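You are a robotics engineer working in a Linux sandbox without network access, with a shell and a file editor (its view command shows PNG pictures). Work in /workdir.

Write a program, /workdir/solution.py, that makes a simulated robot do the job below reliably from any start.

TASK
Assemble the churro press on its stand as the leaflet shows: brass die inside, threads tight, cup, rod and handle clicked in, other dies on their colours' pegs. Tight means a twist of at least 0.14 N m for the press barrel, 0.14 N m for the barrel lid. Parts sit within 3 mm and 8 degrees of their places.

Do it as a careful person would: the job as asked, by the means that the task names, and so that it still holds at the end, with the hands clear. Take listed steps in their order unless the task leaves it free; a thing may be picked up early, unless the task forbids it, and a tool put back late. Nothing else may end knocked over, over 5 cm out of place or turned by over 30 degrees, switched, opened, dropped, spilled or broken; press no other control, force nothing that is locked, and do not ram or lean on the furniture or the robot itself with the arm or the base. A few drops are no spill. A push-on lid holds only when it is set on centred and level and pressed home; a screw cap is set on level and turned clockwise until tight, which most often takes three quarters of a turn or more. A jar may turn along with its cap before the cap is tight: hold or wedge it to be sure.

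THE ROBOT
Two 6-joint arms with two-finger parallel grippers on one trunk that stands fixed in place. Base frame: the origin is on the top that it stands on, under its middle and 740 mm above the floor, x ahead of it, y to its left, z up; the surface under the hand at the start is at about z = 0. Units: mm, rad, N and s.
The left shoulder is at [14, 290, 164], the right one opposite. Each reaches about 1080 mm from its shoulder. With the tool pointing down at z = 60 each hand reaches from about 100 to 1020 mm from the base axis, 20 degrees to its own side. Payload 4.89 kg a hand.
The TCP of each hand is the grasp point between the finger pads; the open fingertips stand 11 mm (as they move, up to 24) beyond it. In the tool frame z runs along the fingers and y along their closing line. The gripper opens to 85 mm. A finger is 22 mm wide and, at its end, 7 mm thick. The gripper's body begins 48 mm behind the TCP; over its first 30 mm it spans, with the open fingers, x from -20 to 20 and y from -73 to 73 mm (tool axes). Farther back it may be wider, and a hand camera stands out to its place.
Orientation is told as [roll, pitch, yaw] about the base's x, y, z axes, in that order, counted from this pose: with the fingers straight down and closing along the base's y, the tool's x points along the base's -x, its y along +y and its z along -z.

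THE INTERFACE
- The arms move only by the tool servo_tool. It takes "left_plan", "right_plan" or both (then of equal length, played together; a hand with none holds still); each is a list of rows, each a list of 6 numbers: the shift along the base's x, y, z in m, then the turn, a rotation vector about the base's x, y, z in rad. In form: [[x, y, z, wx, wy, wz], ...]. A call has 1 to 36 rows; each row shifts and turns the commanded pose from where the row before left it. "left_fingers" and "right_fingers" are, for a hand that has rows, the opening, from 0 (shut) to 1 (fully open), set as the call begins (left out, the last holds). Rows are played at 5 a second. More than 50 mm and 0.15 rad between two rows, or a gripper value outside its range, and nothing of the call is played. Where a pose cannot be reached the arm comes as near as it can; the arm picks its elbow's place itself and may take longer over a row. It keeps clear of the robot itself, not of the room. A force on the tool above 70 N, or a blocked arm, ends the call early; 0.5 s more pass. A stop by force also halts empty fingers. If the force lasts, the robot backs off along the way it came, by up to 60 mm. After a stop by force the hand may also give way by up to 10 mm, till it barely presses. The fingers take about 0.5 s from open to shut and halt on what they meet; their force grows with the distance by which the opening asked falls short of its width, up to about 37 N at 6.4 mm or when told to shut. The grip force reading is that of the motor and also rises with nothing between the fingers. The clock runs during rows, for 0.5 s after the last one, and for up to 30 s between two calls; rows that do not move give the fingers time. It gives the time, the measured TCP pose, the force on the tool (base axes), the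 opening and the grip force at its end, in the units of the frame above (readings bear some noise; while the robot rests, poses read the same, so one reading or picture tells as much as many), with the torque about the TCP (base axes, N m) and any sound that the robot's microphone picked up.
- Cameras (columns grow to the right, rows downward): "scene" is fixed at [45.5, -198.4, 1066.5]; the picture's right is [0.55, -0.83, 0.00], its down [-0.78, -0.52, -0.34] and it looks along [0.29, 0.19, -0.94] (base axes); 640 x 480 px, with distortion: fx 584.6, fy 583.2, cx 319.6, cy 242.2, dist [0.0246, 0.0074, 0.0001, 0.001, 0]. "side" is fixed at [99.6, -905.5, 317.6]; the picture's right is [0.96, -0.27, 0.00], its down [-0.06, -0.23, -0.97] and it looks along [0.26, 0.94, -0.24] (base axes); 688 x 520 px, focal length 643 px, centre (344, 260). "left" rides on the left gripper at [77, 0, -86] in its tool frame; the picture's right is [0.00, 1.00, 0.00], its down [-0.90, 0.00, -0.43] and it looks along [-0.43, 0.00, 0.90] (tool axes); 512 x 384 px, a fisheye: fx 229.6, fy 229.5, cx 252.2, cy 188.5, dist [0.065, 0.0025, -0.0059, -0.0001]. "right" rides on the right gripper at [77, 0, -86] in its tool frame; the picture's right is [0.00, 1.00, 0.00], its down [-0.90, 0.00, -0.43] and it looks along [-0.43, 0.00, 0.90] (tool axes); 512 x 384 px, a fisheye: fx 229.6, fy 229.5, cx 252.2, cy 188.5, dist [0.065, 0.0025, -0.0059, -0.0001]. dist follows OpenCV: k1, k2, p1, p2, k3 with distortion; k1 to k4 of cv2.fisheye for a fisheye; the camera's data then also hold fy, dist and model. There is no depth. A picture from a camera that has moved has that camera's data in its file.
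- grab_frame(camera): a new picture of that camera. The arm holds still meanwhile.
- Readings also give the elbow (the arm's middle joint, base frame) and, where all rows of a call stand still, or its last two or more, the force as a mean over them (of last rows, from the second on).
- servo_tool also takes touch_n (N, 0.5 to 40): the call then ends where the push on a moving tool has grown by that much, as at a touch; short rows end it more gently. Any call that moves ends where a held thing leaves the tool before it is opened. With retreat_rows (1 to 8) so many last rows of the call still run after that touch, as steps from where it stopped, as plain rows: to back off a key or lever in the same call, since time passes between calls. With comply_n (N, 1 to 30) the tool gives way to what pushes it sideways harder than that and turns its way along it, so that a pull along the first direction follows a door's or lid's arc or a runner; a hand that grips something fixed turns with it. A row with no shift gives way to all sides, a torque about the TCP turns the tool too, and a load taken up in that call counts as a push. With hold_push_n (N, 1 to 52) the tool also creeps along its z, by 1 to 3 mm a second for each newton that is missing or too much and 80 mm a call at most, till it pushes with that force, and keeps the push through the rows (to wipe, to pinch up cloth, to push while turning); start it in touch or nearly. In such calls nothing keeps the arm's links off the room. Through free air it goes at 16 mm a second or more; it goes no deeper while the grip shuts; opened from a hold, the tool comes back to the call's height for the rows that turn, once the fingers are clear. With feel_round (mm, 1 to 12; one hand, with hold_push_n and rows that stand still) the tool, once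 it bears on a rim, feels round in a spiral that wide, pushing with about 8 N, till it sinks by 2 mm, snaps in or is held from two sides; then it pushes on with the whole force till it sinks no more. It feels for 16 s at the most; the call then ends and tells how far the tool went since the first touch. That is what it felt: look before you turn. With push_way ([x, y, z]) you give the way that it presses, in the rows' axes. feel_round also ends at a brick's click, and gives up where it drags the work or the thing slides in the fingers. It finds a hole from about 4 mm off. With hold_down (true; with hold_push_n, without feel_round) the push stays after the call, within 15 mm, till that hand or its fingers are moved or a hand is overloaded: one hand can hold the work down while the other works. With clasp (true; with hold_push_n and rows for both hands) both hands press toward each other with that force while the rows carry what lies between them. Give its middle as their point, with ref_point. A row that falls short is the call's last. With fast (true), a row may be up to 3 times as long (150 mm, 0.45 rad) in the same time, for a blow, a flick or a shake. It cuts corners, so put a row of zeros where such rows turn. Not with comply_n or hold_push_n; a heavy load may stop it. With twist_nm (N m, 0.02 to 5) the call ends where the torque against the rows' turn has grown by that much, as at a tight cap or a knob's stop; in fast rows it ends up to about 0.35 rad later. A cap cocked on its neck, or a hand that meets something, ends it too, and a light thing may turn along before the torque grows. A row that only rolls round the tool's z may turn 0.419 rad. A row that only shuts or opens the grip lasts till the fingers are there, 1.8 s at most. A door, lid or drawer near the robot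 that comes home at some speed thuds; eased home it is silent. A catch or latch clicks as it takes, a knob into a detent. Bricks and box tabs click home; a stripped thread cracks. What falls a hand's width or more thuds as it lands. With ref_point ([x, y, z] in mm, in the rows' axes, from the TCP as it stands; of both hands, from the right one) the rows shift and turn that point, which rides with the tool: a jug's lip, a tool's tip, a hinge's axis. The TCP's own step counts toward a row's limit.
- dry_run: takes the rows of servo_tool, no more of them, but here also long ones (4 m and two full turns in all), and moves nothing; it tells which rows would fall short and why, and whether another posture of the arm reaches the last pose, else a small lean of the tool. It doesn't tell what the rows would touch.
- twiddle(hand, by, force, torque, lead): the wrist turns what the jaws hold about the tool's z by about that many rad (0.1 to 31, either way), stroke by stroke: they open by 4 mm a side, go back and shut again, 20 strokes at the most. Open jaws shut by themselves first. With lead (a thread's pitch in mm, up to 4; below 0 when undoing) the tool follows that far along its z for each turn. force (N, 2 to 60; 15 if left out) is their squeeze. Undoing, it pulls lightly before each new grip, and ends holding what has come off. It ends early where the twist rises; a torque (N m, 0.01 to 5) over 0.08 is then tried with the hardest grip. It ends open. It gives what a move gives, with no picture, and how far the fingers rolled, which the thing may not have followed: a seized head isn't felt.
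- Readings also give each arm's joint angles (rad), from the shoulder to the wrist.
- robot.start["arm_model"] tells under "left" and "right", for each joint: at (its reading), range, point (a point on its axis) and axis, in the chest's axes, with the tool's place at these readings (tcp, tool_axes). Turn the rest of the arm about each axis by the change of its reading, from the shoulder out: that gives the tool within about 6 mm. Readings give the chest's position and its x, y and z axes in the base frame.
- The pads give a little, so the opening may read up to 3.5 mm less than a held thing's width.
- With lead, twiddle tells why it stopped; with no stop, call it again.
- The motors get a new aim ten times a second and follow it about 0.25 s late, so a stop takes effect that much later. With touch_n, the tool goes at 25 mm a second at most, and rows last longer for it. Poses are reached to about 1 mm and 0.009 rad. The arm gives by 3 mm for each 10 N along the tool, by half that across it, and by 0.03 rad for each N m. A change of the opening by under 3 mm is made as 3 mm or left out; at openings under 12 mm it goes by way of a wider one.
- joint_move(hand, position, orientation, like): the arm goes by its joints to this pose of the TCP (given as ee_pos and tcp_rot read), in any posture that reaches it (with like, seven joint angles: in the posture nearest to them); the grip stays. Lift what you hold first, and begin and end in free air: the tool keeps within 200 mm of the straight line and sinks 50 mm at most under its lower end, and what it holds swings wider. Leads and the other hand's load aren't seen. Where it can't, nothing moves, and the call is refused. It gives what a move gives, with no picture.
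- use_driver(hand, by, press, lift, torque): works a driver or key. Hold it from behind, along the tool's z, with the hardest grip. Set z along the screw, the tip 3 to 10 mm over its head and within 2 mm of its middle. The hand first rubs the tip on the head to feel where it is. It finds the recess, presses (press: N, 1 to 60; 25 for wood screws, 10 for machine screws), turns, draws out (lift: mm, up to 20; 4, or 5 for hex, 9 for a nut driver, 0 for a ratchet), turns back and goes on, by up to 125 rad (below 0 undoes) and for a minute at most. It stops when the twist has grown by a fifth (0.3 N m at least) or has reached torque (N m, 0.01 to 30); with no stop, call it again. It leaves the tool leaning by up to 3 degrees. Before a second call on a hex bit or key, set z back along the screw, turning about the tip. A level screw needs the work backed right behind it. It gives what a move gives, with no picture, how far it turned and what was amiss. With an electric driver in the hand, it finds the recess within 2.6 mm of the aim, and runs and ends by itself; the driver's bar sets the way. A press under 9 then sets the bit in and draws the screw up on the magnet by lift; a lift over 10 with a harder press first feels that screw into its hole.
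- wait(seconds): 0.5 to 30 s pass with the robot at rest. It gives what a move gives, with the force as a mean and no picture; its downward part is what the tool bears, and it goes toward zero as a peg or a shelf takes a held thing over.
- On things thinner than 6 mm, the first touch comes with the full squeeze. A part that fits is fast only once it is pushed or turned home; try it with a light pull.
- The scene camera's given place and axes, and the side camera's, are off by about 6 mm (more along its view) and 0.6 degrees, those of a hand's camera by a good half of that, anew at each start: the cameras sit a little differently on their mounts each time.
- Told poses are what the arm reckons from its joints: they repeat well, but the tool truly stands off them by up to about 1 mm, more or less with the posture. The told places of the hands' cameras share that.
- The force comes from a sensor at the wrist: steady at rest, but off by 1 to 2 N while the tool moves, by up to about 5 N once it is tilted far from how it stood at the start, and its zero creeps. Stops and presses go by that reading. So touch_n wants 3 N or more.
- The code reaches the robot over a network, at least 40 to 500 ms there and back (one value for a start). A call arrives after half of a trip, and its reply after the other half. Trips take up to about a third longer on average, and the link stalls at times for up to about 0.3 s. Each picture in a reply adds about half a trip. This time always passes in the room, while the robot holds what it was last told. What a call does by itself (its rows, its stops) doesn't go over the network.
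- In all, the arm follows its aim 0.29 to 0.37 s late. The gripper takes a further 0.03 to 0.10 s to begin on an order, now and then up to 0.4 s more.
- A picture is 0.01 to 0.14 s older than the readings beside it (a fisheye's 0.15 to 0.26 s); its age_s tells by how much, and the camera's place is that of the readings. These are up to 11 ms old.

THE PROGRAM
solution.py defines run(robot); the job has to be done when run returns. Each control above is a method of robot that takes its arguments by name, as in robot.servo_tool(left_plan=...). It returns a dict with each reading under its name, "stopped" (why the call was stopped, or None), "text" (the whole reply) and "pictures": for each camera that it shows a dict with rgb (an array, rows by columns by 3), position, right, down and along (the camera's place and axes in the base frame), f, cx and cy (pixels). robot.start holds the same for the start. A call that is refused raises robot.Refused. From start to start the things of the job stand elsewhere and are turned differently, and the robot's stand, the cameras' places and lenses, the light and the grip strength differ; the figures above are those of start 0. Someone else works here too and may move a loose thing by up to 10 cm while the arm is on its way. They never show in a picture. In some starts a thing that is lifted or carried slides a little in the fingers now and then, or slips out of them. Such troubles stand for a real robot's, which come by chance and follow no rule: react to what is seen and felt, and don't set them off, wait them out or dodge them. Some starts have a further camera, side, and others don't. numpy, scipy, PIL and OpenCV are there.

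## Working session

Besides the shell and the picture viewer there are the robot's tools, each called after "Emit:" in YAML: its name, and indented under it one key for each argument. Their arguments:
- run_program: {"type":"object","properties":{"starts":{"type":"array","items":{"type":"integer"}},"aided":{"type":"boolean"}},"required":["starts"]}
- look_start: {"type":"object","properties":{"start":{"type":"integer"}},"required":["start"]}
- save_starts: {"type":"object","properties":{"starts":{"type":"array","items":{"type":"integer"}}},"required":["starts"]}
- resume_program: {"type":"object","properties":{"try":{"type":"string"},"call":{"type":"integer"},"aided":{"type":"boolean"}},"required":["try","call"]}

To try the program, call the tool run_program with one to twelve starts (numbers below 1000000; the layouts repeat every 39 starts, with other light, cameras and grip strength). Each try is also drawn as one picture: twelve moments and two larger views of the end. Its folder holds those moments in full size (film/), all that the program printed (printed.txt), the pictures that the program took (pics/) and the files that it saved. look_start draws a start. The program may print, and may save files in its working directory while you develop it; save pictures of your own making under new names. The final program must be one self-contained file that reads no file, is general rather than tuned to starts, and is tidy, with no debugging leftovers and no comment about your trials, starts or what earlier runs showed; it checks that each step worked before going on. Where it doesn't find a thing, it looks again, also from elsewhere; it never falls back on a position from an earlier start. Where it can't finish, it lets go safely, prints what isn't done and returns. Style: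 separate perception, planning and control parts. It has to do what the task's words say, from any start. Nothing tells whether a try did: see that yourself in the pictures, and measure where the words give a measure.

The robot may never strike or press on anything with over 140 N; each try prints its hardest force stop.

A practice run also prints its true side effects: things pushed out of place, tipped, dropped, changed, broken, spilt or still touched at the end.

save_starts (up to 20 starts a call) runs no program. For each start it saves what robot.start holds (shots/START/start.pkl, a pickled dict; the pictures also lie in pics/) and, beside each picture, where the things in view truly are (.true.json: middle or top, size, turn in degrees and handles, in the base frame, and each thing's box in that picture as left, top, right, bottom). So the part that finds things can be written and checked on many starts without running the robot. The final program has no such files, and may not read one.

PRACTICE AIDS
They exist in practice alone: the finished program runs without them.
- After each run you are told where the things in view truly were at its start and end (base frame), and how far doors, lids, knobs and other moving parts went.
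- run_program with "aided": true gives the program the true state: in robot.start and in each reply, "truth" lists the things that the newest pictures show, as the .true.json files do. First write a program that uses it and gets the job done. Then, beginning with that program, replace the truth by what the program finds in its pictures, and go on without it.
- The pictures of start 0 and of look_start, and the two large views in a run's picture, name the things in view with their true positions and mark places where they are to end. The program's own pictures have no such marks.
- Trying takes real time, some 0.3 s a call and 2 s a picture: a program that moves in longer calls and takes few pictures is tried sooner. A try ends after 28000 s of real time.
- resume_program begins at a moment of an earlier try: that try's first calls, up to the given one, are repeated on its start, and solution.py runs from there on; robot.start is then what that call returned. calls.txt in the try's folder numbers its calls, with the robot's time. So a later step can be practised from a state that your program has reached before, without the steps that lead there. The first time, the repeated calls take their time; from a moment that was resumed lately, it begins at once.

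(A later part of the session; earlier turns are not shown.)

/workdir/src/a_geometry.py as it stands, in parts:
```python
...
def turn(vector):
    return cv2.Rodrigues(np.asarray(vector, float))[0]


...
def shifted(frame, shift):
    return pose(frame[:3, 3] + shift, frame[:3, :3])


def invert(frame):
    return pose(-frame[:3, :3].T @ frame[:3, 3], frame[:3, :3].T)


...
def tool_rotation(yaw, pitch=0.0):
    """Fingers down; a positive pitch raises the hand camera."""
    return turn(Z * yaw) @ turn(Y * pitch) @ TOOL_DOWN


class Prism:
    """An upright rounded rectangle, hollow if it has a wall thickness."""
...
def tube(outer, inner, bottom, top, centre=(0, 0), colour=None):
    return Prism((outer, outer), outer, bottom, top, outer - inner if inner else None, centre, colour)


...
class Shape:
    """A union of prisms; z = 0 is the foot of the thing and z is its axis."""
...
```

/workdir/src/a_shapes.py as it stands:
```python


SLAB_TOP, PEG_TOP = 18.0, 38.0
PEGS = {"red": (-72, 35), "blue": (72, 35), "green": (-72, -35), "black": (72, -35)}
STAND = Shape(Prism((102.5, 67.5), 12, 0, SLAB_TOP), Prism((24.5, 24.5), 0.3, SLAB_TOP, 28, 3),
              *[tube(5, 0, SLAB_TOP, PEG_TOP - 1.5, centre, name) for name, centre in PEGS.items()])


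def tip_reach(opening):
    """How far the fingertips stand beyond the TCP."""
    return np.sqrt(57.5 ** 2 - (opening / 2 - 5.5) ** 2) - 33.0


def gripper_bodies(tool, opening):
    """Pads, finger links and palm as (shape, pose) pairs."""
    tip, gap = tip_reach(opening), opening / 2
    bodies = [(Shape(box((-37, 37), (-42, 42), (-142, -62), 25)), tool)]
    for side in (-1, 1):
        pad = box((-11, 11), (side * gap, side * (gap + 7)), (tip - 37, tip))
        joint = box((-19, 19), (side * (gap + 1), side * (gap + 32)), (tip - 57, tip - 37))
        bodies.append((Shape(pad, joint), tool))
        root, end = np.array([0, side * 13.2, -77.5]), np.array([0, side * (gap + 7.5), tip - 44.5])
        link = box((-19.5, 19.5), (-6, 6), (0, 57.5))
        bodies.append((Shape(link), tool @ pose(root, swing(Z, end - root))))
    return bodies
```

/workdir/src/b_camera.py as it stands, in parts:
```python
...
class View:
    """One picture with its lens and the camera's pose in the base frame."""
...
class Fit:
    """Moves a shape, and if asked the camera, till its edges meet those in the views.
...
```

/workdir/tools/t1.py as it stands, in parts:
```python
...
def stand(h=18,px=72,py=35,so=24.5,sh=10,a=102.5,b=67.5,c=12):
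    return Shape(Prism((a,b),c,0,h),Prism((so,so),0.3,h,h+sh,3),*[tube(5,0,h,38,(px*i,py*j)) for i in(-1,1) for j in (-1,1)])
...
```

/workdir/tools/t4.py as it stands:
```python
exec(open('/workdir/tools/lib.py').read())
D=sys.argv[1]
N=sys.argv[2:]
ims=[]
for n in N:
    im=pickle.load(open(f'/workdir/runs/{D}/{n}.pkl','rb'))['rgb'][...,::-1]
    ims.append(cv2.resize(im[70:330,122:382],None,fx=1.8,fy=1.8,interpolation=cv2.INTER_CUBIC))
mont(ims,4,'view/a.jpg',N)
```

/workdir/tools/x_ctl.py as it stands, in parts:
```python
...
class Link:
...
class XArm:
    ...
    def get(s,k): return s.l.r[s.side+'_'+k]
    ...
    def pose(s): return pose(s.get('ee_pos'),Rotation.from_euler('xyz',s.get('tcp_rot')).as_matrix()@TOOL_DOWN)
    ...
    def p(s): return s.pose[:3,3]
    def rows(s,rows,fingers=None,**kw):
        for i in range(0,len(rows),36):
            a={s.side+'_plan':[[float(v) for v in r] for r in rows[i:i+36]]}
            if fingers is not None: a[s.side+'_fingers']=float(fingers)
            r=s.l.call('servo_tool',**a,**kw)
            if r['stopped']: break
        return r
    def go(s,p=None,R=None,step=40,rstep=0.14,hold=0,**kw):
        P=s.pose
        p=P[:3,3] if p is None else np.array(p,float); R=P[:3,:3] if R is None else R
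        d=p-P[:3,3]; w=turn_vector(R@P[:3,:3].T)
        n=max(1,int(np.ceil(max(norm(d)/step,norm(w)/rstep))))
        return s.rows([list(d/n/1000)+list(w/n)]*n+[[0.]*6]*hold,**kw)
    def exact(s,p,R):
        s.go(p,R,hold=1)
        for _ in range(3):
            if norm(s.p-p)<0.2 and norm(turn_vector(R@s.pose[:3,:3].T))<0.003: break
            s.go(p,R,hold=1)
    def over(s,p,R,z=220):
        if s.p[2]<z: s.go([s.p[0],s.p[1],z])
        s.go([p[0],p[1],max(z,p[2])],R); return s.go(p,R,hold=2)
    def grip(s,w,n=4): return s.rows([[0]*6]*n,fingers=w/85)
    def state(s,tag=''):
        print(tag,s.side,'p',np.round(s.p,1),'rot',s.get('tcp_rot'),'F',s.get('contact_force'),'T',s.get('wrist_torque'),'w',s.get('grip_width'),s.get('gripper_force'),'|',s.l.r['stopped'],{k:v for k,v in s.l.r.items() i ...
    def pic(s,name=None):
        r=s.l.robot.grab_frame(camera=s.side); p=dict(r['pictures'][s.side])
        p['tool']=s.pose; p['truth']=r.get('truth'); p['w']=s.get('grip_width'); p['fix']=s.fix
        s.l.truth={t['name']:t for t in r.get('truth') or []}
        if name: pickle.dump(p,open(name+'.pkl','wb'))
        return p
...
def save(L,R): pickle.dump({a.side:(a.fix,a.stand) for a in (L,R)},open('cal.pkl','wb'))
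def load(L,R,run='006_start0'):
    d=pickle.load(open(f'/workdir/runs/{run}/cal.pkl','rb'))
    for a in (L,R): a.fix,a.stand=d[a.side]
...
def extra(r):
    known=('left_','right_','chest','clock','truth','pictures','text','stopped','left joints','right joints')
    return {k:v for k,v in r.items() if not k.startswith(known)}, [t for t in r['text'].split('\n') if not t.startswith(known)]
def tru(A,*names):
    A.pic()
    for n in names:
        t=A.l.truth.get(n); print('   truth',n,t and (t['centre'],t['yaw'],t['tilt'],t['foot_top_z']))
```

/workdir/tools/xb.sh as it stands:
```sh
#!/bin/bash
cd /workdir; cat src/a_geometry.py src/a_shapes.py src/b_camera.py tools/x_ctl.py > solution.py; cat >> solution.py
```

Emit:
resume_program:
  try: "010_start0"
  call: 357
  aided: true

```text
start 0: the program ran to its end; ended at 512 s after 37 calls; force stops 0; side effects: cp barrel is still touched; picture: runs/011_start0/film.png
truly, at the start (base frame, mm): marble stand middle [227.0, 86.0, 19.0], turned 170.0 degrees; red churro die middle [109.0, 231.0, 7.0], turned 157.0 degrees; green churro die middle [309.0, 210.0, 13.0], turned 81.0 degrees; blue churro die middle [264.0, 408.0, 15.0], turned -167.0 degrees; black churro die middle [325.0, 345.0, 15.0], turned -90.0 degrees; brass churro die middle [399.0, 280.0, 15.0], turned 47.0 degrees; piston middle [319.0, -332.0, 21.0], turned -38.0 degrees; buffer ring middle [306.0, -418.0, 16.0], turned -173.0 degrees; nozzle cup middle [425.0, 355.0, 23.0], turned -90.0 degrees; press barrel middle [471.0, -321.0, 35.0], turned -29.0 degrees; piston rod middle [442.0, -395.0, 76.0], turned -93.0 degrees; barrel lid middle [370.0, -223.0, 17.0], turned -81.0 degrees; cross handle middle [256.0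, -206.0, 19.0], turned 26.0 degrees; churro press leaflet middle [620.0, 20.0, 133.0], turned -90.0 degrees; churro press board middle [352.0, -315.0, 10.0], turned -93.0 degrees; yellow t-shirt middle [608.0, 435.0, 36.0], its own corners (two of the hem, then the upper outer ends) [[529.0, 430.0, 5.0], [601.0, 439.0, 5.0], [657.0, 336.0, 5.0], [553.0, 511.0, 5.0]], the middle of its top edge [692.0, 413.0, 9.0], 20% lying open
truly, at the end (base frame, mm): marble stand middle [225.0, 87.0, 19.0], turned 169.0 degrees; red churro die middle [109.0, 231.0, 7.0], turned 157.0 degrees; green churro die middle [309.0, 210.0, 13.0], turned 81.0 degrees; blue churro die middle [264.0, 408.0, 15.0], turned -167.0 degrees; black churro die middle [325.0, 345.0, 15.0], turned -90.0 degrees; brass churro die middle [226.0, 86.0, 50.0], turned 45.0 degrees; piston middle [319.0, -332.0, 21.0], turned -38.0 degrees; buffer ring middle [306.0, -418.0, 16.0], turned -173.0 degrees; nozzle cup middle [225.0, 87.0, 34.0], turned -103.0 degrees; press barrel middle [225.0, 87.0, 94.0], turned 177.0 degrees; piston rod middle [442.0, -395.0, 76.0], turned -94.0 degrees; barrel lid middle [370.0, -223.0, 17.0], turned -81.0 degrees; cross handle middle [256.0, -206.0, 19.0], turned 26.0 degrees; churro press board middle [352.0, -315.0, 10.0], turned -94.0 degrees; churro press board middle [325.0, 335.0, 4.0], turned -90.0 degrees; churro press leaflet middle [620.0, 20.0, 133.0], turned -90.0 degrees
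] None None
2.8 [225.6  87.3 152.4] [2.3, 4.9, 5.4] [-0.09, 0.07, 0.05] None None
3.5 [225.7  87.3 152. ] [2.8, 4.6, 5.4] [-0.1, 0.12, 0.03] None None
4.2 [225.7  87.2 151.8] [2.2, 4.5, 5.7] [-0.12, 0.02, 0.04] None None
4.9 [225.7  87.2 151.5] [2.3, 3.0, 4.4] [0.06, 0.1, 0.05] None None
   truth press barrel ([225.0, 87.0, 98.0], -101.0, 0, [43.0, 153.0])
   truth marble stand ([225.0, 87.0, 19.0], 170.0, 0, [0.0, 38.0])
regrip left p [225.5  87.3 149.9] rot [-0.005, -0.004, 1.901] F [3.3, 2.5, -0.4] T [-0.08, 0.09, 0.0] w 50.0 36.4 | None {}
5.6 [225.7  87.2 149.4] [2.4, 3.4, 5.2] [0.0, 0.1, 0.05] None None
6.3 [225.9  87.2 149. ] [2.7, 3.9, 5.1] [0.07, -0.01, 0.05] None None
7.0 [226.1  87.2 148.8] [2.0, 4.0, 4.8] [0.02, -0.17, 0.06] None None
7.7 [225.9  87.  148.4] [2.4, 3.8, 5.3] [-0.02, 0.07, 0.03] None None
8.4 [225.6  87.  148.1] [1.8, 4.1, 5.2] [-0.09, 0.01, 0.03] None None
9.1 [225.6  87.1 147.8] [0.1, 1.2, 3.0] [-0.02, 0.07, 0.04] None None
9.8 [225.5  87.1 147.6] [-0.3, 2.5, 5.8] [-0.16, 0.11, 0.04] None None
   truth press barrel ([225.0, 87.0, 96.0], -22.0, 0, [41.0, 151.0])
   truth marble stand ([225.0, 87.0, 19.0], 170.0, 0, [0.0, 38.0])
regrip left p [225.7  86.9 145.9] rot [-0.005, 0.0, 1.803] F [0.4, 0.5, -0.5] T [-0.08, 0.03, 0.01] w 49.7 36.7 | None {}
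10.5 [225.5  86.9 145.6] [0.0, 1.1, 2.8] [-0.03, 0.09, 0.04] None None
11.2 [225.2  87.2 145.2] [0.2, 1.7, 3.0] [-0.1, 0.08, 0.03] None None
11.9 [225.3  87.5 144.9] [0.4, 2.2, 2.6] [-0.15, 0.08, 0.01] None None
12.6 [225.3  88.  144.4] [0.2, 1.4, -0.2] [-0.03, -0.1, -0.23] stopped in row 5 (left hand): the torque grew by the amount asked; the commanded pose is now the measured one None
   truth press barrel ([225.0, 87.0, 94.0], 179.0, 0, [39.0, 149.0])
   truth marble stand ([225.0, 87.0, 19.0], 170.0, 0, [0.0, 38.0])
[225.3  88.1 144.4] [-0.002, 0.002, -0.998] [-0.7, 0.8, -0.2] [-0.09, -0.1, 0.22] None None
[225.3  88.1 144.4] [-0.002, 0.002, -1.014] [-1.0, 0.7, -0.7] [-0.11, -0.07, 0.7] None None
[225.6  87.8 144.4] [0.0, 0.002, -1.037] [-0.4, -1.0, -0.1] [-0.05, -0.01, 0.89] None None
[225.5  88.  144.3] [0.0, 0.002, -1.061] [-0.5, 1.6, -0.6] [-0.13, 0.02, 0.94] None None
[225.6  88.  144.3] [0.0, 0.002, -1.098] [-0.1, 0.2, -1.0] [-0.12, 0.05, 0.93] None None
[225.6  87.9 144.2] [0.0, 0.002, -1.124] [-0.1, -0.3, 0.0] [-0.08, 0.07, 0.89] None None
   truth press barrel ([225.0, 87.0, 94.0], 177.0, 0, [39.0, 149.0])
   truth marble stand ([225.0, 87.0, 19.0], 169.0, 0, [0.0, 38.0])
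```

```bash
cd /workdir; tail -1 runs/011_start0/calls.txt
cat >> tools/x_ctl.py <<'E'
def locate(A,shape,guess,spread=(3,3,.01),obst=(),reaches=(6,4,2,1.5),name=None):
    v=View(A.pic(name),A.fix,gripper_bodies(A.pose,A.get('grip_width')))
    f=Fit([v],shape,lambda x: shifted(guess,x[:3]),spread,reaches,obst)
    print('   located',f.pose[:3,3],round(f.support,2),f.count); return f.pose
def held(A,shape,G,name=None):
    v=View(A.pic(name),A.fix,gripper_bodies(A.pose,A.get('grip_width')))
    F=A.pose@G
    f=Fit([v],shape,lambda x: F@pose(x[:3],turn([x[3],x[4],0])),[2,2,1,.02,.02],(4,3,2,1.5))
    print('   held',f.x[:3],np.degrees(f.x[3:]),round(f.support,2),f.count); return invert(A.pose)@f.pose
PISTON=Shape(tube(21,0,0,14),tube(9.5,5,14,26))
ROD=Shape(tube(4.2,0,0,10),tube(6,0,10,125),tube(4.2,0,125,135))
LID=Shape(tube(29.5,6.75,11,17),tube(29.5,26,0,11))
RING=Shape(tube(12.8,6.6,0,16))
HANDLE=Shape(Prism((55,12),8,0,22))
BARREL=Shape(tube(28.7,25.5,0,14),tube(25.3,22,14,100),tube(25.3,22,100,110))
E
tools/xb.sh <<'E'
def run(robot):
    l=Link(robot); L=XArm(l,'left'); R=XArm(l,'right'); load(L,R)
    L.grip(80); L.go(L.p+[0,0,80]); L.go([350,300,260],tool_rotation(0))
    Rt=tool_rotation(0.6)
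    R.over([225,87,215],Rt,260)
    B=locate(R,BARREL,pose([226,86.5,39]),name='barreltop'); c=B[:3,3]*[1,1,0]
    R.stand=shifted(R.stand,c-R.stand[:3,3]*[1,1,0]); save(L,R)
    R0=tool_rotation(0)
    R.grip(45); R.over([330,-332,100],R0,260); P=locate(R,PISTON,pose([320,-332,8]))
    R.exact(P[:3,3]+[0,0,14+1.5+24],R0); R.grip(0); R.state('shut'); G=invert(R.pose)@P
    R.go(R.p+[0,0,60],hold=2); G=held(R,PISTON,G,'pistonheld')
    T=pose(c+[0,0,160],turn(Z*0.6))@invert(G)
    R.over(T[:3,3],T[:3,:3],260); R.exact(T[:3,3],T[:3,:3]); R.pic('pistonhover'); R.state('hover'); tru(R,'piston','press barrel')
    for k in range(8):
        r=R.rows([[0,0,-.0025,0,0,0]]*3,touch_n=4); R.state('down')
        if r['stopped']: break
    tru(R,'piston'); R.pic('pistondeep')
    R.rows([[0,0,.003,0,0,0]]); R.grip(23); R.state('open'); tru(R,'piston')
    R.go(R.p+[0,0,70],hold=2); R.state(); tru(R,'piston'); R.go(c+[45,25,200],tool_rotation(0.6,0.3),hold=2); R.pic('pistonin'); tru(R,'piston')
E
```

```text
394 511.9 s grab_frame
```

Emit:
resume_program:
  try: "011_start0"
  call: 394
  aided: true

```text
start 0: the program ran to its end; ended at 562 s after 42 calls; force stops 0; side effects: none; picture: runs/012_start0/film.png
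truly, at the start (base frame, mm): marble stand middle [227.0, 86.0, 19.0], turned 170.0 degrees; red churro die middle [109.0, 231.0, 7.0], turned 157.0 degrees; green churro die middle [309.0, 210.0, 13.0], turned 81.0 degrees; blue churro die middle [264.0, 408.0, 15.0], turned -167.0 degrees; black churro die middle [325.0, 345.0, 15.0], turned -90.0 degrees; brass churro die middle [399.0, 280.0, 15.0], turned 47.0 degrees; piston middle [319.0, -332.0, 21.0], turned -38.0 degrees; buffer ring middle [306.0, -418.0, 16.0], turned -173.0 degrees; nozzle cup middle [425.0, 355.0, 23.0], turned -90.0 degrees; press barrel middle [471.0, -321.0, 35.0], turned -29.0 degrees; piston rod middle [442.0, -395.0, 76.0], turned -93.0 degrees; barrel lid middle [370.0, -223.0, 17.0], turned -81.0 degrees; cross handle middle [256.0, -206.0, 19.0], turned 26.0 degrees; churro press leaflet middle [620.0, 20.0, 133.0], turned -90.0 degrees; churro press board middle [352.0, -315.0, 10.0], turned -93.0 degrees; yellow t-shirt middle [608.0, 435.0, 36.0], its own corners (two of the hem, then the upper outer ends) [[529.0, 430.0, 5.0], [601.0, 439.0, 5.0], [657.0, 336.0, 5.0], [553.0, 511.0, 5.0]], the middle of its top edge [692.0, 413.0, 9.0], 20% lying open
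truly, at the end (base frame, mm): marble stand middle [225.0, 87.0, 19.0], turned 169.0 degrees; red churro die middle [109.0, 231.0, 7.0], turned 157.0 degrees; green churro die middle [309.0, 210.0, 13.0], turned 81.0 degrees; blue churro die middle [264.0, 408.0, 15.0], turned -167.0 degrees; black churro die middle [325.0, 345.0, 15.0], turned -90.0 degrees; piston middle [226.0, 87.0, 70.0], turned -6.0 degrees; buffer ring middle [306.0, -418.0, 16.0], turned -173.0 degrees; nozzle cup middle [225.0, 87.0, 34.0], turned -103.0 degrees; press barrel middle [225.0, 87.0, 94.0], turned 177.0 degrees; piston rod middle [442.0, -395.0, 76.0], turned -94.0 degrees; barrel lid middle [370.0, -223.0, 17.0], turned -81.0 degrees; cross handle middle [256.0, -206.0, 19.0], turned 26.0 degrees; churro press board middle [325.0, 335.0, 4.0], turned -90.0 degrees; yellow t-shirt middle [608.0, 435.0, 36.0], its own corners (two of the hem, then the upper outer ends) [[529.0, 430.0, 5.0], [601.0, 439.0, 5.0], [657.0, 336.0, 5.0], [553.0, 511.0, 5.0]], the middle of its top edge [692.0, 413.0, 9.0], 20% lying open; churro press leaflet middle [620.0, 20.0, 133.0], turned -90.0 degrees; washing basin middle [605.0, 425.0, 30.0], turned -90.0 degrees
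   located [225.92  87.38  39.  ] 0.54 333
   located [ 319.82 -331.6     8.  ] 0.74 144
shut right p [ 320.4 -331.3   48.1] rot [0.002, 0.005, -0.002] F [0.4, 0.6, 0.8] T [-0.07, 0.02, 0.01] w 17.8 37.1 | None {}
   held [ 1.15  0.69 -0.46] [-0.04 -0.89] 0.71 135
hover right p [226.4  87.4 199.8] rot [0.006, 0.017, 0.595] F [-0.5, -0.1, -0.6] T [0.01, -0.07, 0.01] w 17.8 37.1 | None {}
   truth piston ([225.0, 87.0, 173.0], -3.0, 1, [160.0, 186.0])
   truth press barrel ([225.0, 87.0, 94.0], 177.0, 0, [39.0, 149.0])
down right p [226.4  87.4 192.3] rot [0.006, 0.017, 0.595] F [-0.6, 0.3, -0.4] T [-0.04, -0.09, 0.02] w 17.8 37.2 | None {}
down right p [226.4  87.3 184.9] rot [0.006, 0.017, 0.595] F [-0.5, 0.3, -0.5] T [-0.04, -0.07, 0.03] w 17.8 36.7 | None {}
down right p [226.6  87.4 177.5] rot [0.006, 0.017, 0.595] F [0.3, 0.5, -0.4] T [-0.07, 0.03, 0.02] w 17.8 36.8 | None {}
down right p [226.6  87.4 170.4] rot [0.006, 0.017, 0.595] F [-0.2, 0.0, 0.0] T [-0.01, -0.02, 0.03] w 17.8 36.9 | None {}
down right p [226.3  87.5 165.1] rot [0.006, 0.017, 0.595] F [-0.3, 0.1, 0.0] T [-0.03, 0.02, 0.04] w 17.8 36.9 | stopped in row 3 (right hand): the force on the tool changed by as much as was asked; the commanded pose now lies on the row's line, as far along as the tool got {}
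   truth piston ([225.0, 87.0, 138.0], -3.0, 1, [125.0, 152.0])
open right p [226.6  87.4 168. ] rot [0.005, 0.025, 0.595] F [-0.3, 0.2, -0.4] T [-0.04, -0.02, 0.0] w 21.7 0.1 | None {}
   truth piston ([226.0, 87.0, 70.0], -6.0, 0, [57.0, 83.0])
 right p [226.3  87.3 237.9] rot [0.005, 0.025, 0.595] F [-0.3, -0.4, -1.1] T [0.05, -0.05, 0.0] w 21.7 0.1 | None {}
   truth piston ([226.0, 87.0, 70.0], -6.0, 0, [57.0, 83.0])
   truth piston ([226.0, 87.0, 70.0], -6.0, 0, [57.0, 83.0])
```

```bash
cd /workdir; tail -1 runs/012_start0/calls.txt
tools/xb.sh <<'E'
def run(robot):
    l=Link(robot); L=XArm(l,'left'); R=XArm(l,'right'); load(L,R,'012_start0')
    c=R.stand[:3,3]*[1,1,0]
    P=locate(R,PISTON,pose(c+[0,0,57]),obst=[(BARREL,pose(c+[0,0,39]))],name='pistonin',reaches=(3,2,1.5)); 
    R0=tool_rotation(0)
    R.grip(45); R.over([445,-395,185],R0,260); Q=locate(R,ROD,pose([442.5,-396.5,8]),name='rod')
    R.exact(Q[:3,3]+[0,0,115],R0); R.grip(0); R.state('shut'); G=invert(R.pose)@Q
    R.rows([[0,0,.003,0,0,0]]*2); R.state('pull'); R.rows([[0,0,.003,0,0,0]]*4); R.state('pull')
    R.go(R.p+[0,0,60],hold=2); G=held(R,ROD,G,'rodheld'); R.state()
    T=pose(P[:3,3]*[1,1,0]+[0,0,160],turn(Z*0.6))@invert(G)
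    R.over(T[:3,3],T[:3,:3],290); G=held(R,ROD,G,'rodheld2')
    T=pose(P[:3,3]*[1,1,0]+[0,0,90],turn(Z*0.6))@invert(G)
    R.exact(T[:3,3],T[:3,:3]); R.pic('rodhover'); R.state('hover'); tru(R,'piston rod','piston'); print((R.pose@G)[:3,3])
    r=R.rows([[0,0,-.002,0,0,0]]*12,touch_n=4); R.state('touch'); print((R.pose@G)[:3,3])
    for k in range(9):
        r=R.rows([[0,0,-0.0015,0,0,0],[0]*6]); R.state(f'push{k}')
        if r.get('heard'): break
    tru(R,'piston rod','piston')
E
```

```text
436 561.6 s grab_frame
```

Emit:
resume_program:
  try: "012_start0"
  call: 436
  aided: true

```text
start 0: the program ran to its end; ended at 603 s after 36 calls; force stops 0; side effects: cp rod is still touched; picture: runs/013_start0/film.png
truly, at the start (base frame, mm): marble stand middle [227.0, 86.0, 19.0], turned 170.0 degrees; red churro die middle [109.0, 231.0, 7.0], turned 157.0 degrees; green churro die middle [309.0, 210.0, 13.0], turned 81.0 degrees; blue churro die middle [264.0, 408.0, 15.0], turned -167.0 degrees; black churro die middle [325.0, 345.0, 15.0], turned -90.0 degrees; brass churro die middle [399.0, 280.0, 15.0], turned 47.0 degrees; piston middle [319.0, -332.0, 21.0], turned -38.0 degrees; buffer ring middle [306.0, -418.0, 16.0], turned -173.0 degrees; nozzle cup middle [425.0, 355.0, 23.0], turned -90.0 degrees; press barrel middle [471.0, -321.0, 35.0], turned -29.0 degrees; piston rod middle [442.0, -395.0, 76.0], turned -93.0 degrees; barrel lid middle [370.0, -223.0, 17.0], turned -81.0 degrees; cross handle middle [256.0, -206.0, 19.0], turned 26.0 degrees; churro press leaflet middle [620.0, 20.0, 133.0], turned -90.0 degrees; churro press board middle [352.0, -315.0, 10.0], turned -93.0 degrees; yellow t-shirt middle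 [608.0, 435.0, 36.0], its own corners (two of the hem, then the upper outer ends) [[529.0, 430.0, 5.0], [601.0, 439.0, 5.0], [657.0, 336.0, 5.0], [553.0, 511.0, 5.0]], the middle of its top edge [692.0, 413.0, 9.0], 20% lying open
truly, at the end (base frame, mm): marble stand middle [225.0, 87.0, 19.0], turned 169.0 degrees; red churro die middle [109.0, 231.0, 7.0], turned 157.0 degrees; green churro die middle [309.0, 210.0, 13.0], turned 81.0 degrees; blue churro die middle [264.0, 408.0, 15.0], turned -167.0 degrees; black churro die middle [325.0, 345.0, 15.0], turned -90.0 degrees; piston middle [226.0, 87.0, 70.0], turned -6.0 degrees; buffer ring middle [306.0, -418.0, 16.0], turned -174.0 degrees; nozzle cup middle [225.0, 87.0, 34.0], turned -103.0 degrees; press barrel middle [225.0, 87.0, 94.0], turned 177.0 degrees; piston rod middle [228.0, 87.0, 150.0], turned -62.0 degrees; barrel lid middle [370.0, -223.0, 17.0], turned -81.0 degrees; cross handle middle [256.0, -206.0, 19.0], turned 26.0 degrees; churro press board middle [325.0, 335.0, 4.0], turned -90.0 degrees; yellow t-shirt middle [608.0, 435.0, 36.0], its own corners (two of the hem, then the upper outer ends) [[529.0, 430.0, 5.0], [601.0, 439.0, 5.0], [657.0, 336.0, 5.0], [553.0, 511.0, 5.0]], the middle of its top edge [692.0, 413.0, 9.0], 20% lying open; washing basin middle [605.0, 425.0, 30.0], turned -90.0 degrees; churro press leaflet middle [620.0, 20.0, 133.0], turned -90.0 degrees
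7 52
   located [ 442.03 -395.58    8.  ] 0.77 156
shut right p [ 442.  -395.7  123. ] rot [-0.005, 0.005, 0.0] F [0.1, -0.1, 0.3] T [0.08, 0.05, 0.02] w 11.9 36.6 | None {}
pull right p [ 442.  -395.5  128.9] rot [-0.005, 0.005, 0.0] F [-0.3, -0.4, -1.6] T [0.06, -0.02, 0.01] w 11.9 36.7 | None {}
pull right p [ 442.  -395.7  141.2] rot [-0.005, 0.005, 0.0] F [-0.7, 0.1, -0.8] T [-0.01, -0.07, 0.01] w 11.9 36.9 | None {}
   held [-0.49  0.24 -0.19] [0.3  0.53] 0.64 101
 right p [ 441.6 -395.6  201.4] rot [-0.005, 0.005, 0.0] F [-0.3, -0.2, -1.8] T [0.02, -0.03, 0.01] w 11.9 36.9 | None {}
   held [-0.22  0.99 -0.15] [0.45 0.33] 0.44 101
hover right p [226.5  86.3 204.3] rot [-0.021, -0.009, 0.599] F [-0.4, 0.0, -0.6] T [0.01, -0.04, 0.02] w 11.9 36.8 | None {}
   truth piston rod ([227.0, 86.0, 157.0], -59.0, 1, [89.0, 225.0])
   truth piston ([226.0, 87.0, 70.0], -6.0, 0, [57.0, 83.0])
[227.55  86.42  88.96]
touch right p [226.6  86.5 197.9] rot [-0.021, -0.009, 0.599] F [-0.4, 0.0, 0.4] T [0.0, -0.06, 0.02] w 11.9 37.2 | stopped in row 6 (right hand): the force on the tool changed by as much as was asked; the commanded pose now lies on the row's line, as far along as the tool got {}
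[227.65  86.62  82.56]
push0 right p [226.6  86.5 197.9] rot [-0.023, -0.009, 0.599] F [-0.2, -0.1, 2.8] T [-0.03, 0.01, 0.02] w 11.9 37.2 | None {}
push1 right p [226.6  86.7 197.9] rot [-0.023, -0.007, 0.599] F [-0.8, -0.7, 7.7] T [-0.12, 0.01, 0.02] w 11.9 36.5 | None {}
push2 right p [226.7  86.9 197.8] rot [-0.023, -0.007, 0.599] F [-1.0, -0.9, 10.1] T [-0.16, 0.03, 0.02] w 11.9 37.0 | None {}
push3 right p [226.8  87.1 197.8] rot [-0.024, -0.007, 0.599] F [-1.4, -1.3, 14.6] T [-0.18, 0.02, 0.02] w 11.9 36.7 | None {}
push4 right p [226.8  86.6 197.8] rot [-0.021, -0.011, 0.599] F [-1.0, -0.1, 16.3] T [-0.11, 0.09, 0.02] w 11.9 36.9 | None {}
push5 right p [227.   86.5 197.5] rot [-0.016, -0.014, 0.599] F [-1.4, -0.7, 21.1] T [-0.25, 0.02, 0.01] w 11.9 36.3 | None {}
push6 right p [226.9  86.9 197.4] rot [-0.017, -0.016, 0.599] F [-1.2, -1.4, 23.1] T [-0.3, -0.04, 0.01] w 11.9 36.7 | None {}
push7 right p [227.1  87.3 197.3] rot [-0.019, -0.019, 0.599] F [-0.7, -1.8, 27.0] T [-0.29, -0.09, 0.01] w 11.9 36.8 | None {}
push8 right p [227.9  87.5 196.5] rot [-0.017, -0.019, 0.598] F [-1.1, -1.2, 28.6] T [-0.24, -0.13, 0.01] w 11.9 36.6 | None {}
   truth piston rod ([228.0, 87.0, 150.0], -62.0, 1, [83.0, 218.0])
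   truth piston ([226.0, 87.0, 70.0], -6.0, 0, [57.0, 83.0])
```

```bash
cd /workdir; head -1 runs/013_start0/printed.txt; python3 tools/t4.py 013_start0 pistonin rodheld rodheld2 rodhover; tail -16 runs/013_start0/calls.txt | head -6
```

```text
   located [227.56  86.85  57.  ] 0.87 52
457 588.8 s servo_tool
458 589.9 s servo_tool
459 591.0 s servo_tool
460 591.0 s grab_frame
461 591.2 s grab_frame
462 593.0 s servo_tool
```

View /workdir/view/a.jpg

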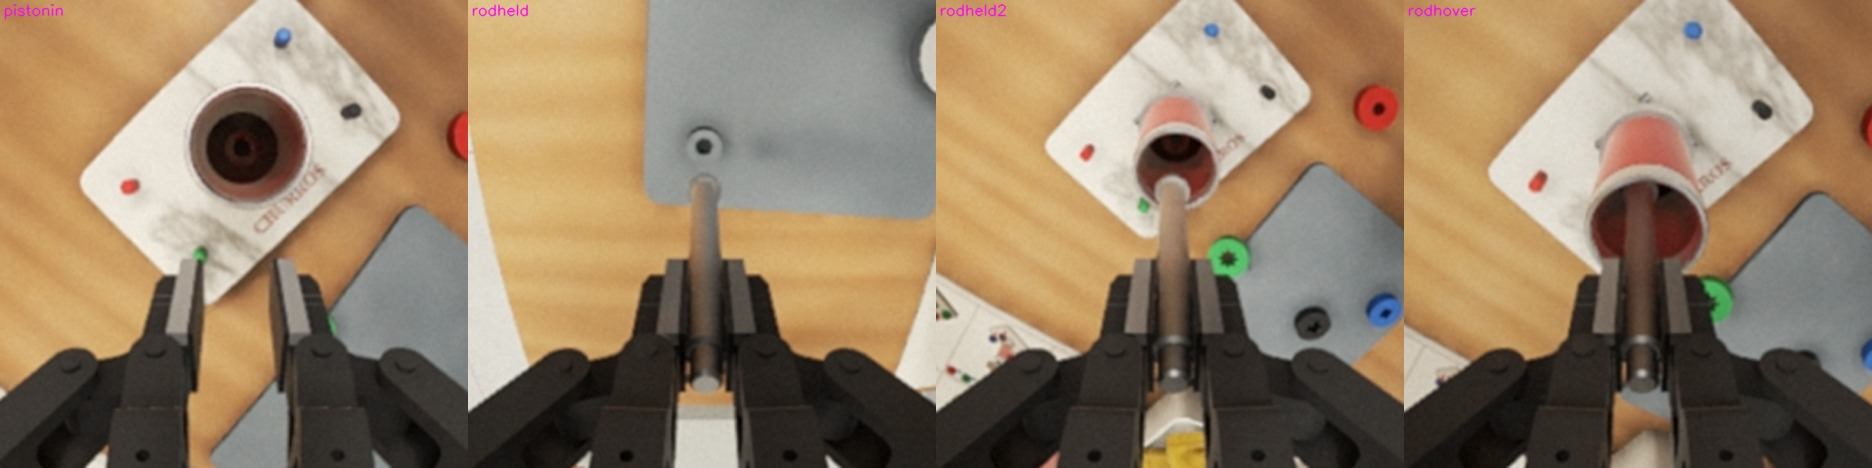

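```bash
cd /workdir; tools/xb.sh <<'E'
def run(robot):
    l=Link(robot); L=XArm(l,'left'); R=XArm(l,'right'); load(L,R,'012_start0')
    r=R.rows([[0,0,-.002,0,0,0]]*12,touch_n=4); R.state('touch')
    r=R.rows([[0]*6]*3,hold_push_n=12,feel_round=4); R.state('felt'); print(extra(r),r['clock']); tru(R,'piston rod','piston')
    for k in range(9):
        r=R.rows([[0,0,-0.0015,0,0,0],[0]*6]); R.state(f'push{k}')
        if r.get('heard'): break
    tru(R,'piston rod','piston')
E
```

```text
(no output)
```

Emit:
resume_program:
  try: "013_start0"
  call: 461
  aided: true

```text
start 0: the program ran to its end; ended at 608 s after 13 calls; force stops 0; side effects: cp rod is still touched; picture: runs/014_start0/film.png
truly, at the start (base frame, mm): marble stand middle [227.0, 86.0, 19.0], turned 170.0 degrees; red churro die middle [109.0, 231.0, 7.0], turned 157.0 degrees; green churro die middle [309.0, 210.0, 13.0], turned 81.0 degrees; blue churro die middle [264.0, 408.0, 15.0], turned -167.0 degrees; black churro die middle [325.0, 345.0, 15.0], turned -90.0 degrees; brass churro die middle [399.0, 280.0, 15.0], turned 47.0 degrees; piston middle [319.0, -332.0, 21.0], turned -38.0 degrees; buffer ring middle [306.0, -418.0, 16.0], turned -173.0 degrees; nozzle cup middle [425.0, 355.0, 23.0], turned -90.0 degrees; press barrel middle [471.0, -321.0, 35.0], turned -29.0 degrees; piston rod middle [442.0, -395.0, 76.0], turned -93.0 degrees; barrel lid middle [370.0, -223.0, 17.0], turned -81.0 degrees; cross handle middle [256.0, -206.0, 19.0], turned 26.0 degrees; churro press leaflet middle [620.0, 20.0, 133.0], turned -90.0 degrees; churro press board middle [352.0, -315.0, 10.0], turned -93.0 degrees; yellow t-shirt middle [608.0, 435.0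, 36.0], its own corners (two of the hem, then the upper outer ends) [[529.0, 430.0, 5.0], [601.0, 439.0, 5.0], [657.0, 336.0, 5.0], [553.0, 511.0, 5.0]], the middle of its top edge [692.0, 413.0, 9.0], 20% lying open
truly, at the end (base frame, mm): marble stand middle [225.0, 87.0, 19.0], turned 169.0 degrees; red churro die middle [109.0, 231.0, 7.0], turned 157.0 degrees; green churro die middle [309.0, 210.0, 13.0], turned 81.0 degrees; blue churro die middle [264.0, 408.0, 15.0], turned -167.0 degrees; black churro die middle [325.0, 345.0, 15.0], turned -90.0 degrees; buffer ring middle [306.0, -418.0, 16.0], turned -174.0 degrees; nozzle cup middle [225.0, 87.0, 34.0], turned -103.0 degrees; press barrel middle [225.0, 87.0, 94.0], turned 177.0 degrees; piston rod middle [226.0, 88.0, 139.0], turned -60.0 degrees; barrel lid middle [370.0, -223.0, 17.0], turned -81.0 degrees; cross handle middle [256.0, -206.0, 19.0], turned 26.0 degrees; churro press board middle [325.0, 335.0, 4.0], turned -90.0 degrees; yellow t-shirt middle [608.0, 435.0, 36.0], its own corners (two of the hem, then the upper outer ends) [[529.0, 430.0, 5.0], [601.0, 439.0, 5.0], [657.0, 336.0, 5.0], [553.0, 511.0, 5.0]], the middle of its top edge [692.0, 413.0, 9.0], 20% lying open; washing basin middle [605.0, 425.0, 30.0], turned -90.0 degrees; churro press leaflet middle [620.0, 20.0, 133.0], turned -90.0 degrees
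touch right p [226.8  86.2 197.8] rot [-0.021, -0.009, 0.598] F [-0.2, 0.0, 0.4] T [0.0, -0.02, 0.03] w 11.9 37.2 | stopped in row 6 (right hand): the force on the tool changed by as much as was asked; the commanded pose now lies on the row's line, as far along as the tool got {}
felt right p [225.4  87.2 185.8] rot [-0.014, -0.009, 0.599] F [0.0, -0.2, 0.7] T [-0.01, 0.01, 0.02] w 11.9 36.5 | stopped in row 3 (right hand): it sank and bears again, or is held from two sides; the commanded pose is now the measured one {'heard': 'snap'}
({'the right tool went since the first touch': [-1.4, 0.7, -11.8], 'heard': 'snap'}, ['the right tool went since the first touch: [-1.4, 0.7, -11.8]', 'heard: snap']) 597.6
   truth piston rod ([225.0, 87.0, 139.0], -60.0, 1, [71.0, 206.0])
   truth piston ([226.0, 87.0, 70.0], -6.0, 1, [57.0, 83.0])
push0 right p [225.4  87.2 185.7] rot [-0.012, -0.009, 0.598] F [0.1, -0.2, 2.3] T [-0.05, 0.03, 0.02] w 11.9 36.6 | None {}
push1 right p [225.6  87.3 185.7] rot [-0.012, -0.007, 0.6] F [0.0, -1.0, 7.3] T [-0.07, 0.11, 0.04] w 11.9 36.7 | None {}
push2 right p [225.8  87.4 185.6] rot [-0.012, -0.007, 0.6] F [-0.1, -1.5, 9.5] T [-0.07, 0.14, 0.04] w 11.9 36.5 | None {}
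push3 right p [225.8  87.5 185.6] rot [-0.012, -0.011, 0.6] F [0.1, -1.7, 13.9] T [-0.13, 0.1, 0.03] w 11.9 36.4 | None {}
push4 right p [225.8  87.5 185.6] rot [-0.012, -0.012, 0.599] F [0.4, -1.9, 15.8] T [-0.11, 0.09, 0.02] w 11.9 36.8 | None {}
push5 right p [225.8  87.7 185.6] rot [-0.012, -0.012, 0.599] F [0.2, -2.4, 20.5] T [-0.14, 0.1, 0.02] w 11.9 37.1 | None {}
push6 right p [226.   88.  185.7] rot [-0.012, -0.014, 0.599] F [-0.2, -2.8, 22.9] T [-0.15, 0.07, 0.03] w 11.9 36.6 | None {}
push7 right p [226.1  88.3 185.6] rot [-0.012, -0.016, 0.599] F [-0.4, -3.5, 27.2] T [-0.16, 0.08, 0.03] w 11.9 36.5 | None {}
push8 right p [226.4  88.2 185.3] rot [-0.01, -0.019, 0.6] F [-1.2, -3.3, 28.8] T [0.04, -0.13, 0.02] w 11.9 36.6 | None {}
   truth piston rod ([226.0, 88.0, 139.0], -60.0, 1, [71.0, 206.0])
   truth piston ([226.0, 87.0, 70.0], -6.0, 0, [57.0, 83.0])
```

```bash
cd /workdir; tail -1 runs/014_start0/calls.txt; sed -i 's/^ROD=.*/ROD=Shape(tube(4.2,0,0,12),tube(8.3,0,12,15),tube(6,0,15,125),tube(4.2,0,125,135))/' tools/x_ctl.py
cat >> tools/x_ctl.py <<'E'
def screw(A,name):
    tot=0
    for stroke in range(4):
        z=A.p[2]
        A.grip(72); q=A.get('joint angles')[6]*(1 if A.side=='left' else -1); n=int((2.9-q)/0.4)
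        A.go([A.p[0],A.p[1],z]); A.rows([[0,0,0,0,0,0.4]]*n); A.grip(0); A.state('regrip')
        while A.get('joint angles')[6]*(1 if A.side=='left' else -1)>-1.6:
            r=A.rows([[0,0,0,0,0,-0.14]]*10,hold_push_n=4,twist_nm=0.2); tot+=1.4
            print(round(tot,1),A.p,A.get('contact_force'),A.get('wrist_torque'),r['stopped'],r.get('heard'))
            if r['stopped']: break
        tru(A,name)
        if r['stopped']: break
    for k in range(10):
        r=A.rows([[0,0,0,0,0,-0.01]]*1+[[0]*6]*2)
        print(A.get('tcp_rot'),A.get('wrist_torque'),r['stopped'],r.get('heard'))
        if A.get('wrist_torque')[2]>0.35: break
E
tools/xb.sh <<'E'
def run(robot):
    l=Link(robot); L=XArm(l,'left'); R=XArm(l,'right'); load(L,R,'012_start0')
    c=R.stand[:3,3]*[1,1,0]; Rt=tool_rotation(0.6); R0=tool_rotation(0)
    R.rows([[0,0,.009,0,0,0]]); R.grip(80); R.go(c+[0,0,250],Rt,hold=2)
    Q=locate(R,ROD,pose(c+[0,0,71]),obst=[(BARREL,pose(c+[0,0,39]))],name='rodin'); tru(R,'piston rod')
    R.over([380,-223,100],R0,260); P=locate(R,LID,pose([371,-223,8]))
    R.exact(P[:3,3]+[0,0,23],R0); R.grip(0); R.state('shut'); G=invert(R.pose)@P
    R.go(R.p+[0,0,60],hold=2); G=held(R,LID,G,'lidheld')
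    T=pose(Q[:3,3]*[1,1,0]+[0,0,210],turn(Z*0.6))@invert(G)
    R.over(T[:3,3],T[:3,:3],260); R.exact(T[:3,3],T[:3,:3]); R.pic('lidhover'); R.state('hover'); tru(R,'barrel lid','piston rod')
    r=R.rows([[0,0,-.003,0,0,0]]*30,touch_n=4); R.state('touch'); tru(R,'barrel lid')
    for k in range(3):
        if (R.pose@G)[2,3]<147: break
        r=R.rows([[0]*6]*3,hold_push_n=6,feel_round=3); R.state('felt'); print(extra(r)); tru(R,'barrel lid')
    R.pic('lidon')
    screw(R,'barrel lid')
    R.grip(80); R.go(c+[0,0,250],Rt,hold=2); R.pic('liddone'); tru(R,'barrel lid','piston rod','press barrel','marble stand')
E
```

```text
474 607.5 s grab_frame
```

Emit:
resume_program:
  try: "014_start0"
  call: 474
  aided: true

```text
start 0: the program ran to its end; ended at 707 s after 66 calls; force stops 0; side effects: none; picture: runs/015_start0/film.png
truly, at the start (base frame, mm): marble stand middle [227.0, 86.0, 19.0], turned 170.0 degrees; red churro die middle [109.0, 231.0, 7.0], turned 157.0 degrees; green churro die middle [309.0, 210.0, 13.0], turned 81.0 degrees; blue churro die middle [264.0, 408.0, 15.0], turned -167.0 degrees; black churro die middle [325.0, 345.0, 15.0], turned -90.0 degrees; brass churro die middle [399.0, 280.0, 15.0], turned 47.0 degrees; piston middle [319.0, -332.0, 21.0], turned -38.0 degrees; buffer ring middle [306.0, -418.0, 16.0], turned -173.0 degrees; nozzle cup middle [425.0, 355.0, 23.0], turned -90.0 degrees; press barrel middle [471.0, -321.0, 35.0], turned -29.0 degrees; piston rod middle [442.0, -395.0, 76.0], turned -93.0 degrees; barrel lid middle [370.0, -223.0, 17.0], turned -81.0 degrees; cross handle middle [256.0, -206.0, 19.0], turned 26.0 degrees; churro press leaflet middle [620.0, 20.0, 133.0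], turned -90.0 degrees; churro press board middle [352.0, -315.0, 10.0], turned -93.0 degrees; yellow t-shirt middle [608.0, 435.0, 36.0], its own corners (two of the hem, then the upper outer ends) [[529.0, 430.0, 5.0], [601.0, 439.0, 5.0], [657.0, 336.0, 5.0], [553.0, 511.0, 5.0]], the middle of its top edge [692.0, 413.0, 9.0], 20% lying open
truly, at the end (base frame, mm): marble stand middle [225.0, 87.0, 19.0], turned 169.0 degrees; red churro die middle [109.0, 231.0, 7.0], turned 157.0 degrees; green churro die middle [309.0, 210.0, 13.0], turned 81.0 degrees; blue churro die middle [264.0, 408.0, 15.0], turned -167.0 degrees; black churro die middle [325.0, 345.0, 15.0], turned -90.0 degrees; buffer ring middle [306.0, -418.0, 16.0], turned -173.0 degrees; nozzle cup middle [225.0, 87.0, 34.0], turned -103.0 degrees; press barrel middle [225.0, 87.0, 94.0], turned 177.0 degrees; piston rod middle [226.0, 87.0, 139.0], turned -60.0 degrees; barrel lid middle [225.0, 87.0, 148.0], turned -43.0 degrees; cross handle middle [256.0, -206.0, 19.0], turned 26.0 degrees; churro press board middle [325.0, 335.0, 4.0], turned -90.0 degrees; yellow t-shirt middle [608.0, 435.0, 36.0], its own corners (two of the hem, then the upper outer ends) [[529.0, 430.0, 5.0], [601.0, 439.0, 5.0], [657.0, 336.0, 5.0], [553.0, 511.0, 5.0]], the middle of its top edge [692.0, 413.0, 9.0], 20% lying open; washing basin middle [605.0, 425.0, 30.0], turned -90.0 degrees; churro press leaflet middle [620.0, 20.0, 133.0], turned -90.0 degrees
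.0, 206.0])
touch right p [226.3  87.1 167.9] rot [0.0, -0.011, 0.592] F [-0.9, -0.2, 0.8] T [0.02, -0.1, 0.02] w 58.1 36.5 | stopped in row 24 (right hand): the force on the tool changed by as much as was asked; the commanded pose now lies on the row's line, as far along as the tool got {}
   truth barrel lid ([225.0, 87.0, 154.0], -46.0, 0, [145.0, 162.0])
regrip right p [226.2  87.1 167.7] rot [0.005, -0.014, -2.492] F [-0.3, 0.7, -0.1] T [-0.09, -0.04, 0.03] w 58.4 36.3 | None {}
1.4 [226.3  86.5 167.2] [-1.2, -1.0, 4.9] [-0.07, 0.01, 0.05] None None
2.8 [225.8  86.6 166.4] [-3.6, -2.9, 4.9] [-0.05, -0.01, 0.05] None None
4.2 [225.4  86.9 165.9] [-4.9, 0.4, 5.3] [-0.06, -0.01, 0.04] None None
5.6 [226.   86.9 165.2] [-2.2, 1.8, 5.0] [-0.02, 0.01, 0.05] None None
   truth barrel lid ([225.0, 87.0, 151.0], -6.0, 0, [142.0, 160.0])
regrip right p [226.3  87.  163.9] rot [0.004, -0.01, -2.489] F [-0.6, 0.2, -0.2] T [0.0, -0.06, 0.02] w 58.8 36.5 | None {}
7.0 [226.3  86.4 163.2] [-0.8, -0.5, 2.0] [-0.01, 0.03, 0.05] None None
8.4 [225.6  86.5 162.7] [-3.9, -3.0, 2.7] [-0.03, -0.07, 0.05] None None
9.8 [225.4  86.8 161.9] [-5.7, -0.5, 4.9] [0.02, -0.07, 0.05] None None
11.2 [225.8  86.8 161.4] [-2.2, 3.1, 4.6] [-0.14, -0.01, 0.05] None None
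   truth barrel lid ([225.0, 87.0, 148.0], 33.0, 0, [140.0, 157.0])
regrip right p [226.2  87.  159.8] rot [0.004, -0.012, -2.487] F [-0.2, 0.2, 0.0] T [0.0, -0.02, 0.03] w 58.8 36.3 | None {}
12.6 [226.3  86.5 159.2] [-1.2, -0.2, 0.2] [0.01, -0.03, -0.21] stopped in row 10 (right hand): the torque grew by the amount asked; the commanded pose is now the measured one None
   truth barrel lid ([225.0, 87.0, 148.0], -38.0, 0, [139.0, 156.0])
[0.003, -0.011, 2.56] [0.02, -0.04, -0.01] None None
[0.004, -0.01, 2.557] [0.0, -0.01, 0.24] None None
[0.004, -0.011, 2.545] [0.0, -0.06, 0.26] None None
[0.004, -0.01, 2.534] [-0.06, -0.09, 0.26] None None
[0.004, -0.011, 2.524] [-0.14, -0.01, 0.26] None None
[0.003, -0.01, 2.515] [-0.1, -0.02, 0.27] None None
[0.004, -0.011, 2.505] [-0.04, 0.0, 0.25] None None
[0.004, -0.01, 2.494] [-0.07, -0.05, 0.26] None None
[0.003, -0.01, 2.484] [0.0, -0.04, 0.27] None None
[0.004, -0.011, 2.473] [-0.03, 0.01, 0.26] None None
   truth barrel lid ([225.0, 87.0, 148.0], -43.0, 0, [139.0, 156.0])
   truth piston rod ([226.0, 87.0, 139.0], -60.0, 0, [71.0, 206.0])
   truth press barrel ([225.0, 87.0, 94.0], 177.0, 0, [39.0, 149.0])
   truth marble stand ([225.0, 87.0, 19.0], 169.0, 0, [0.0, 38.0])
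```

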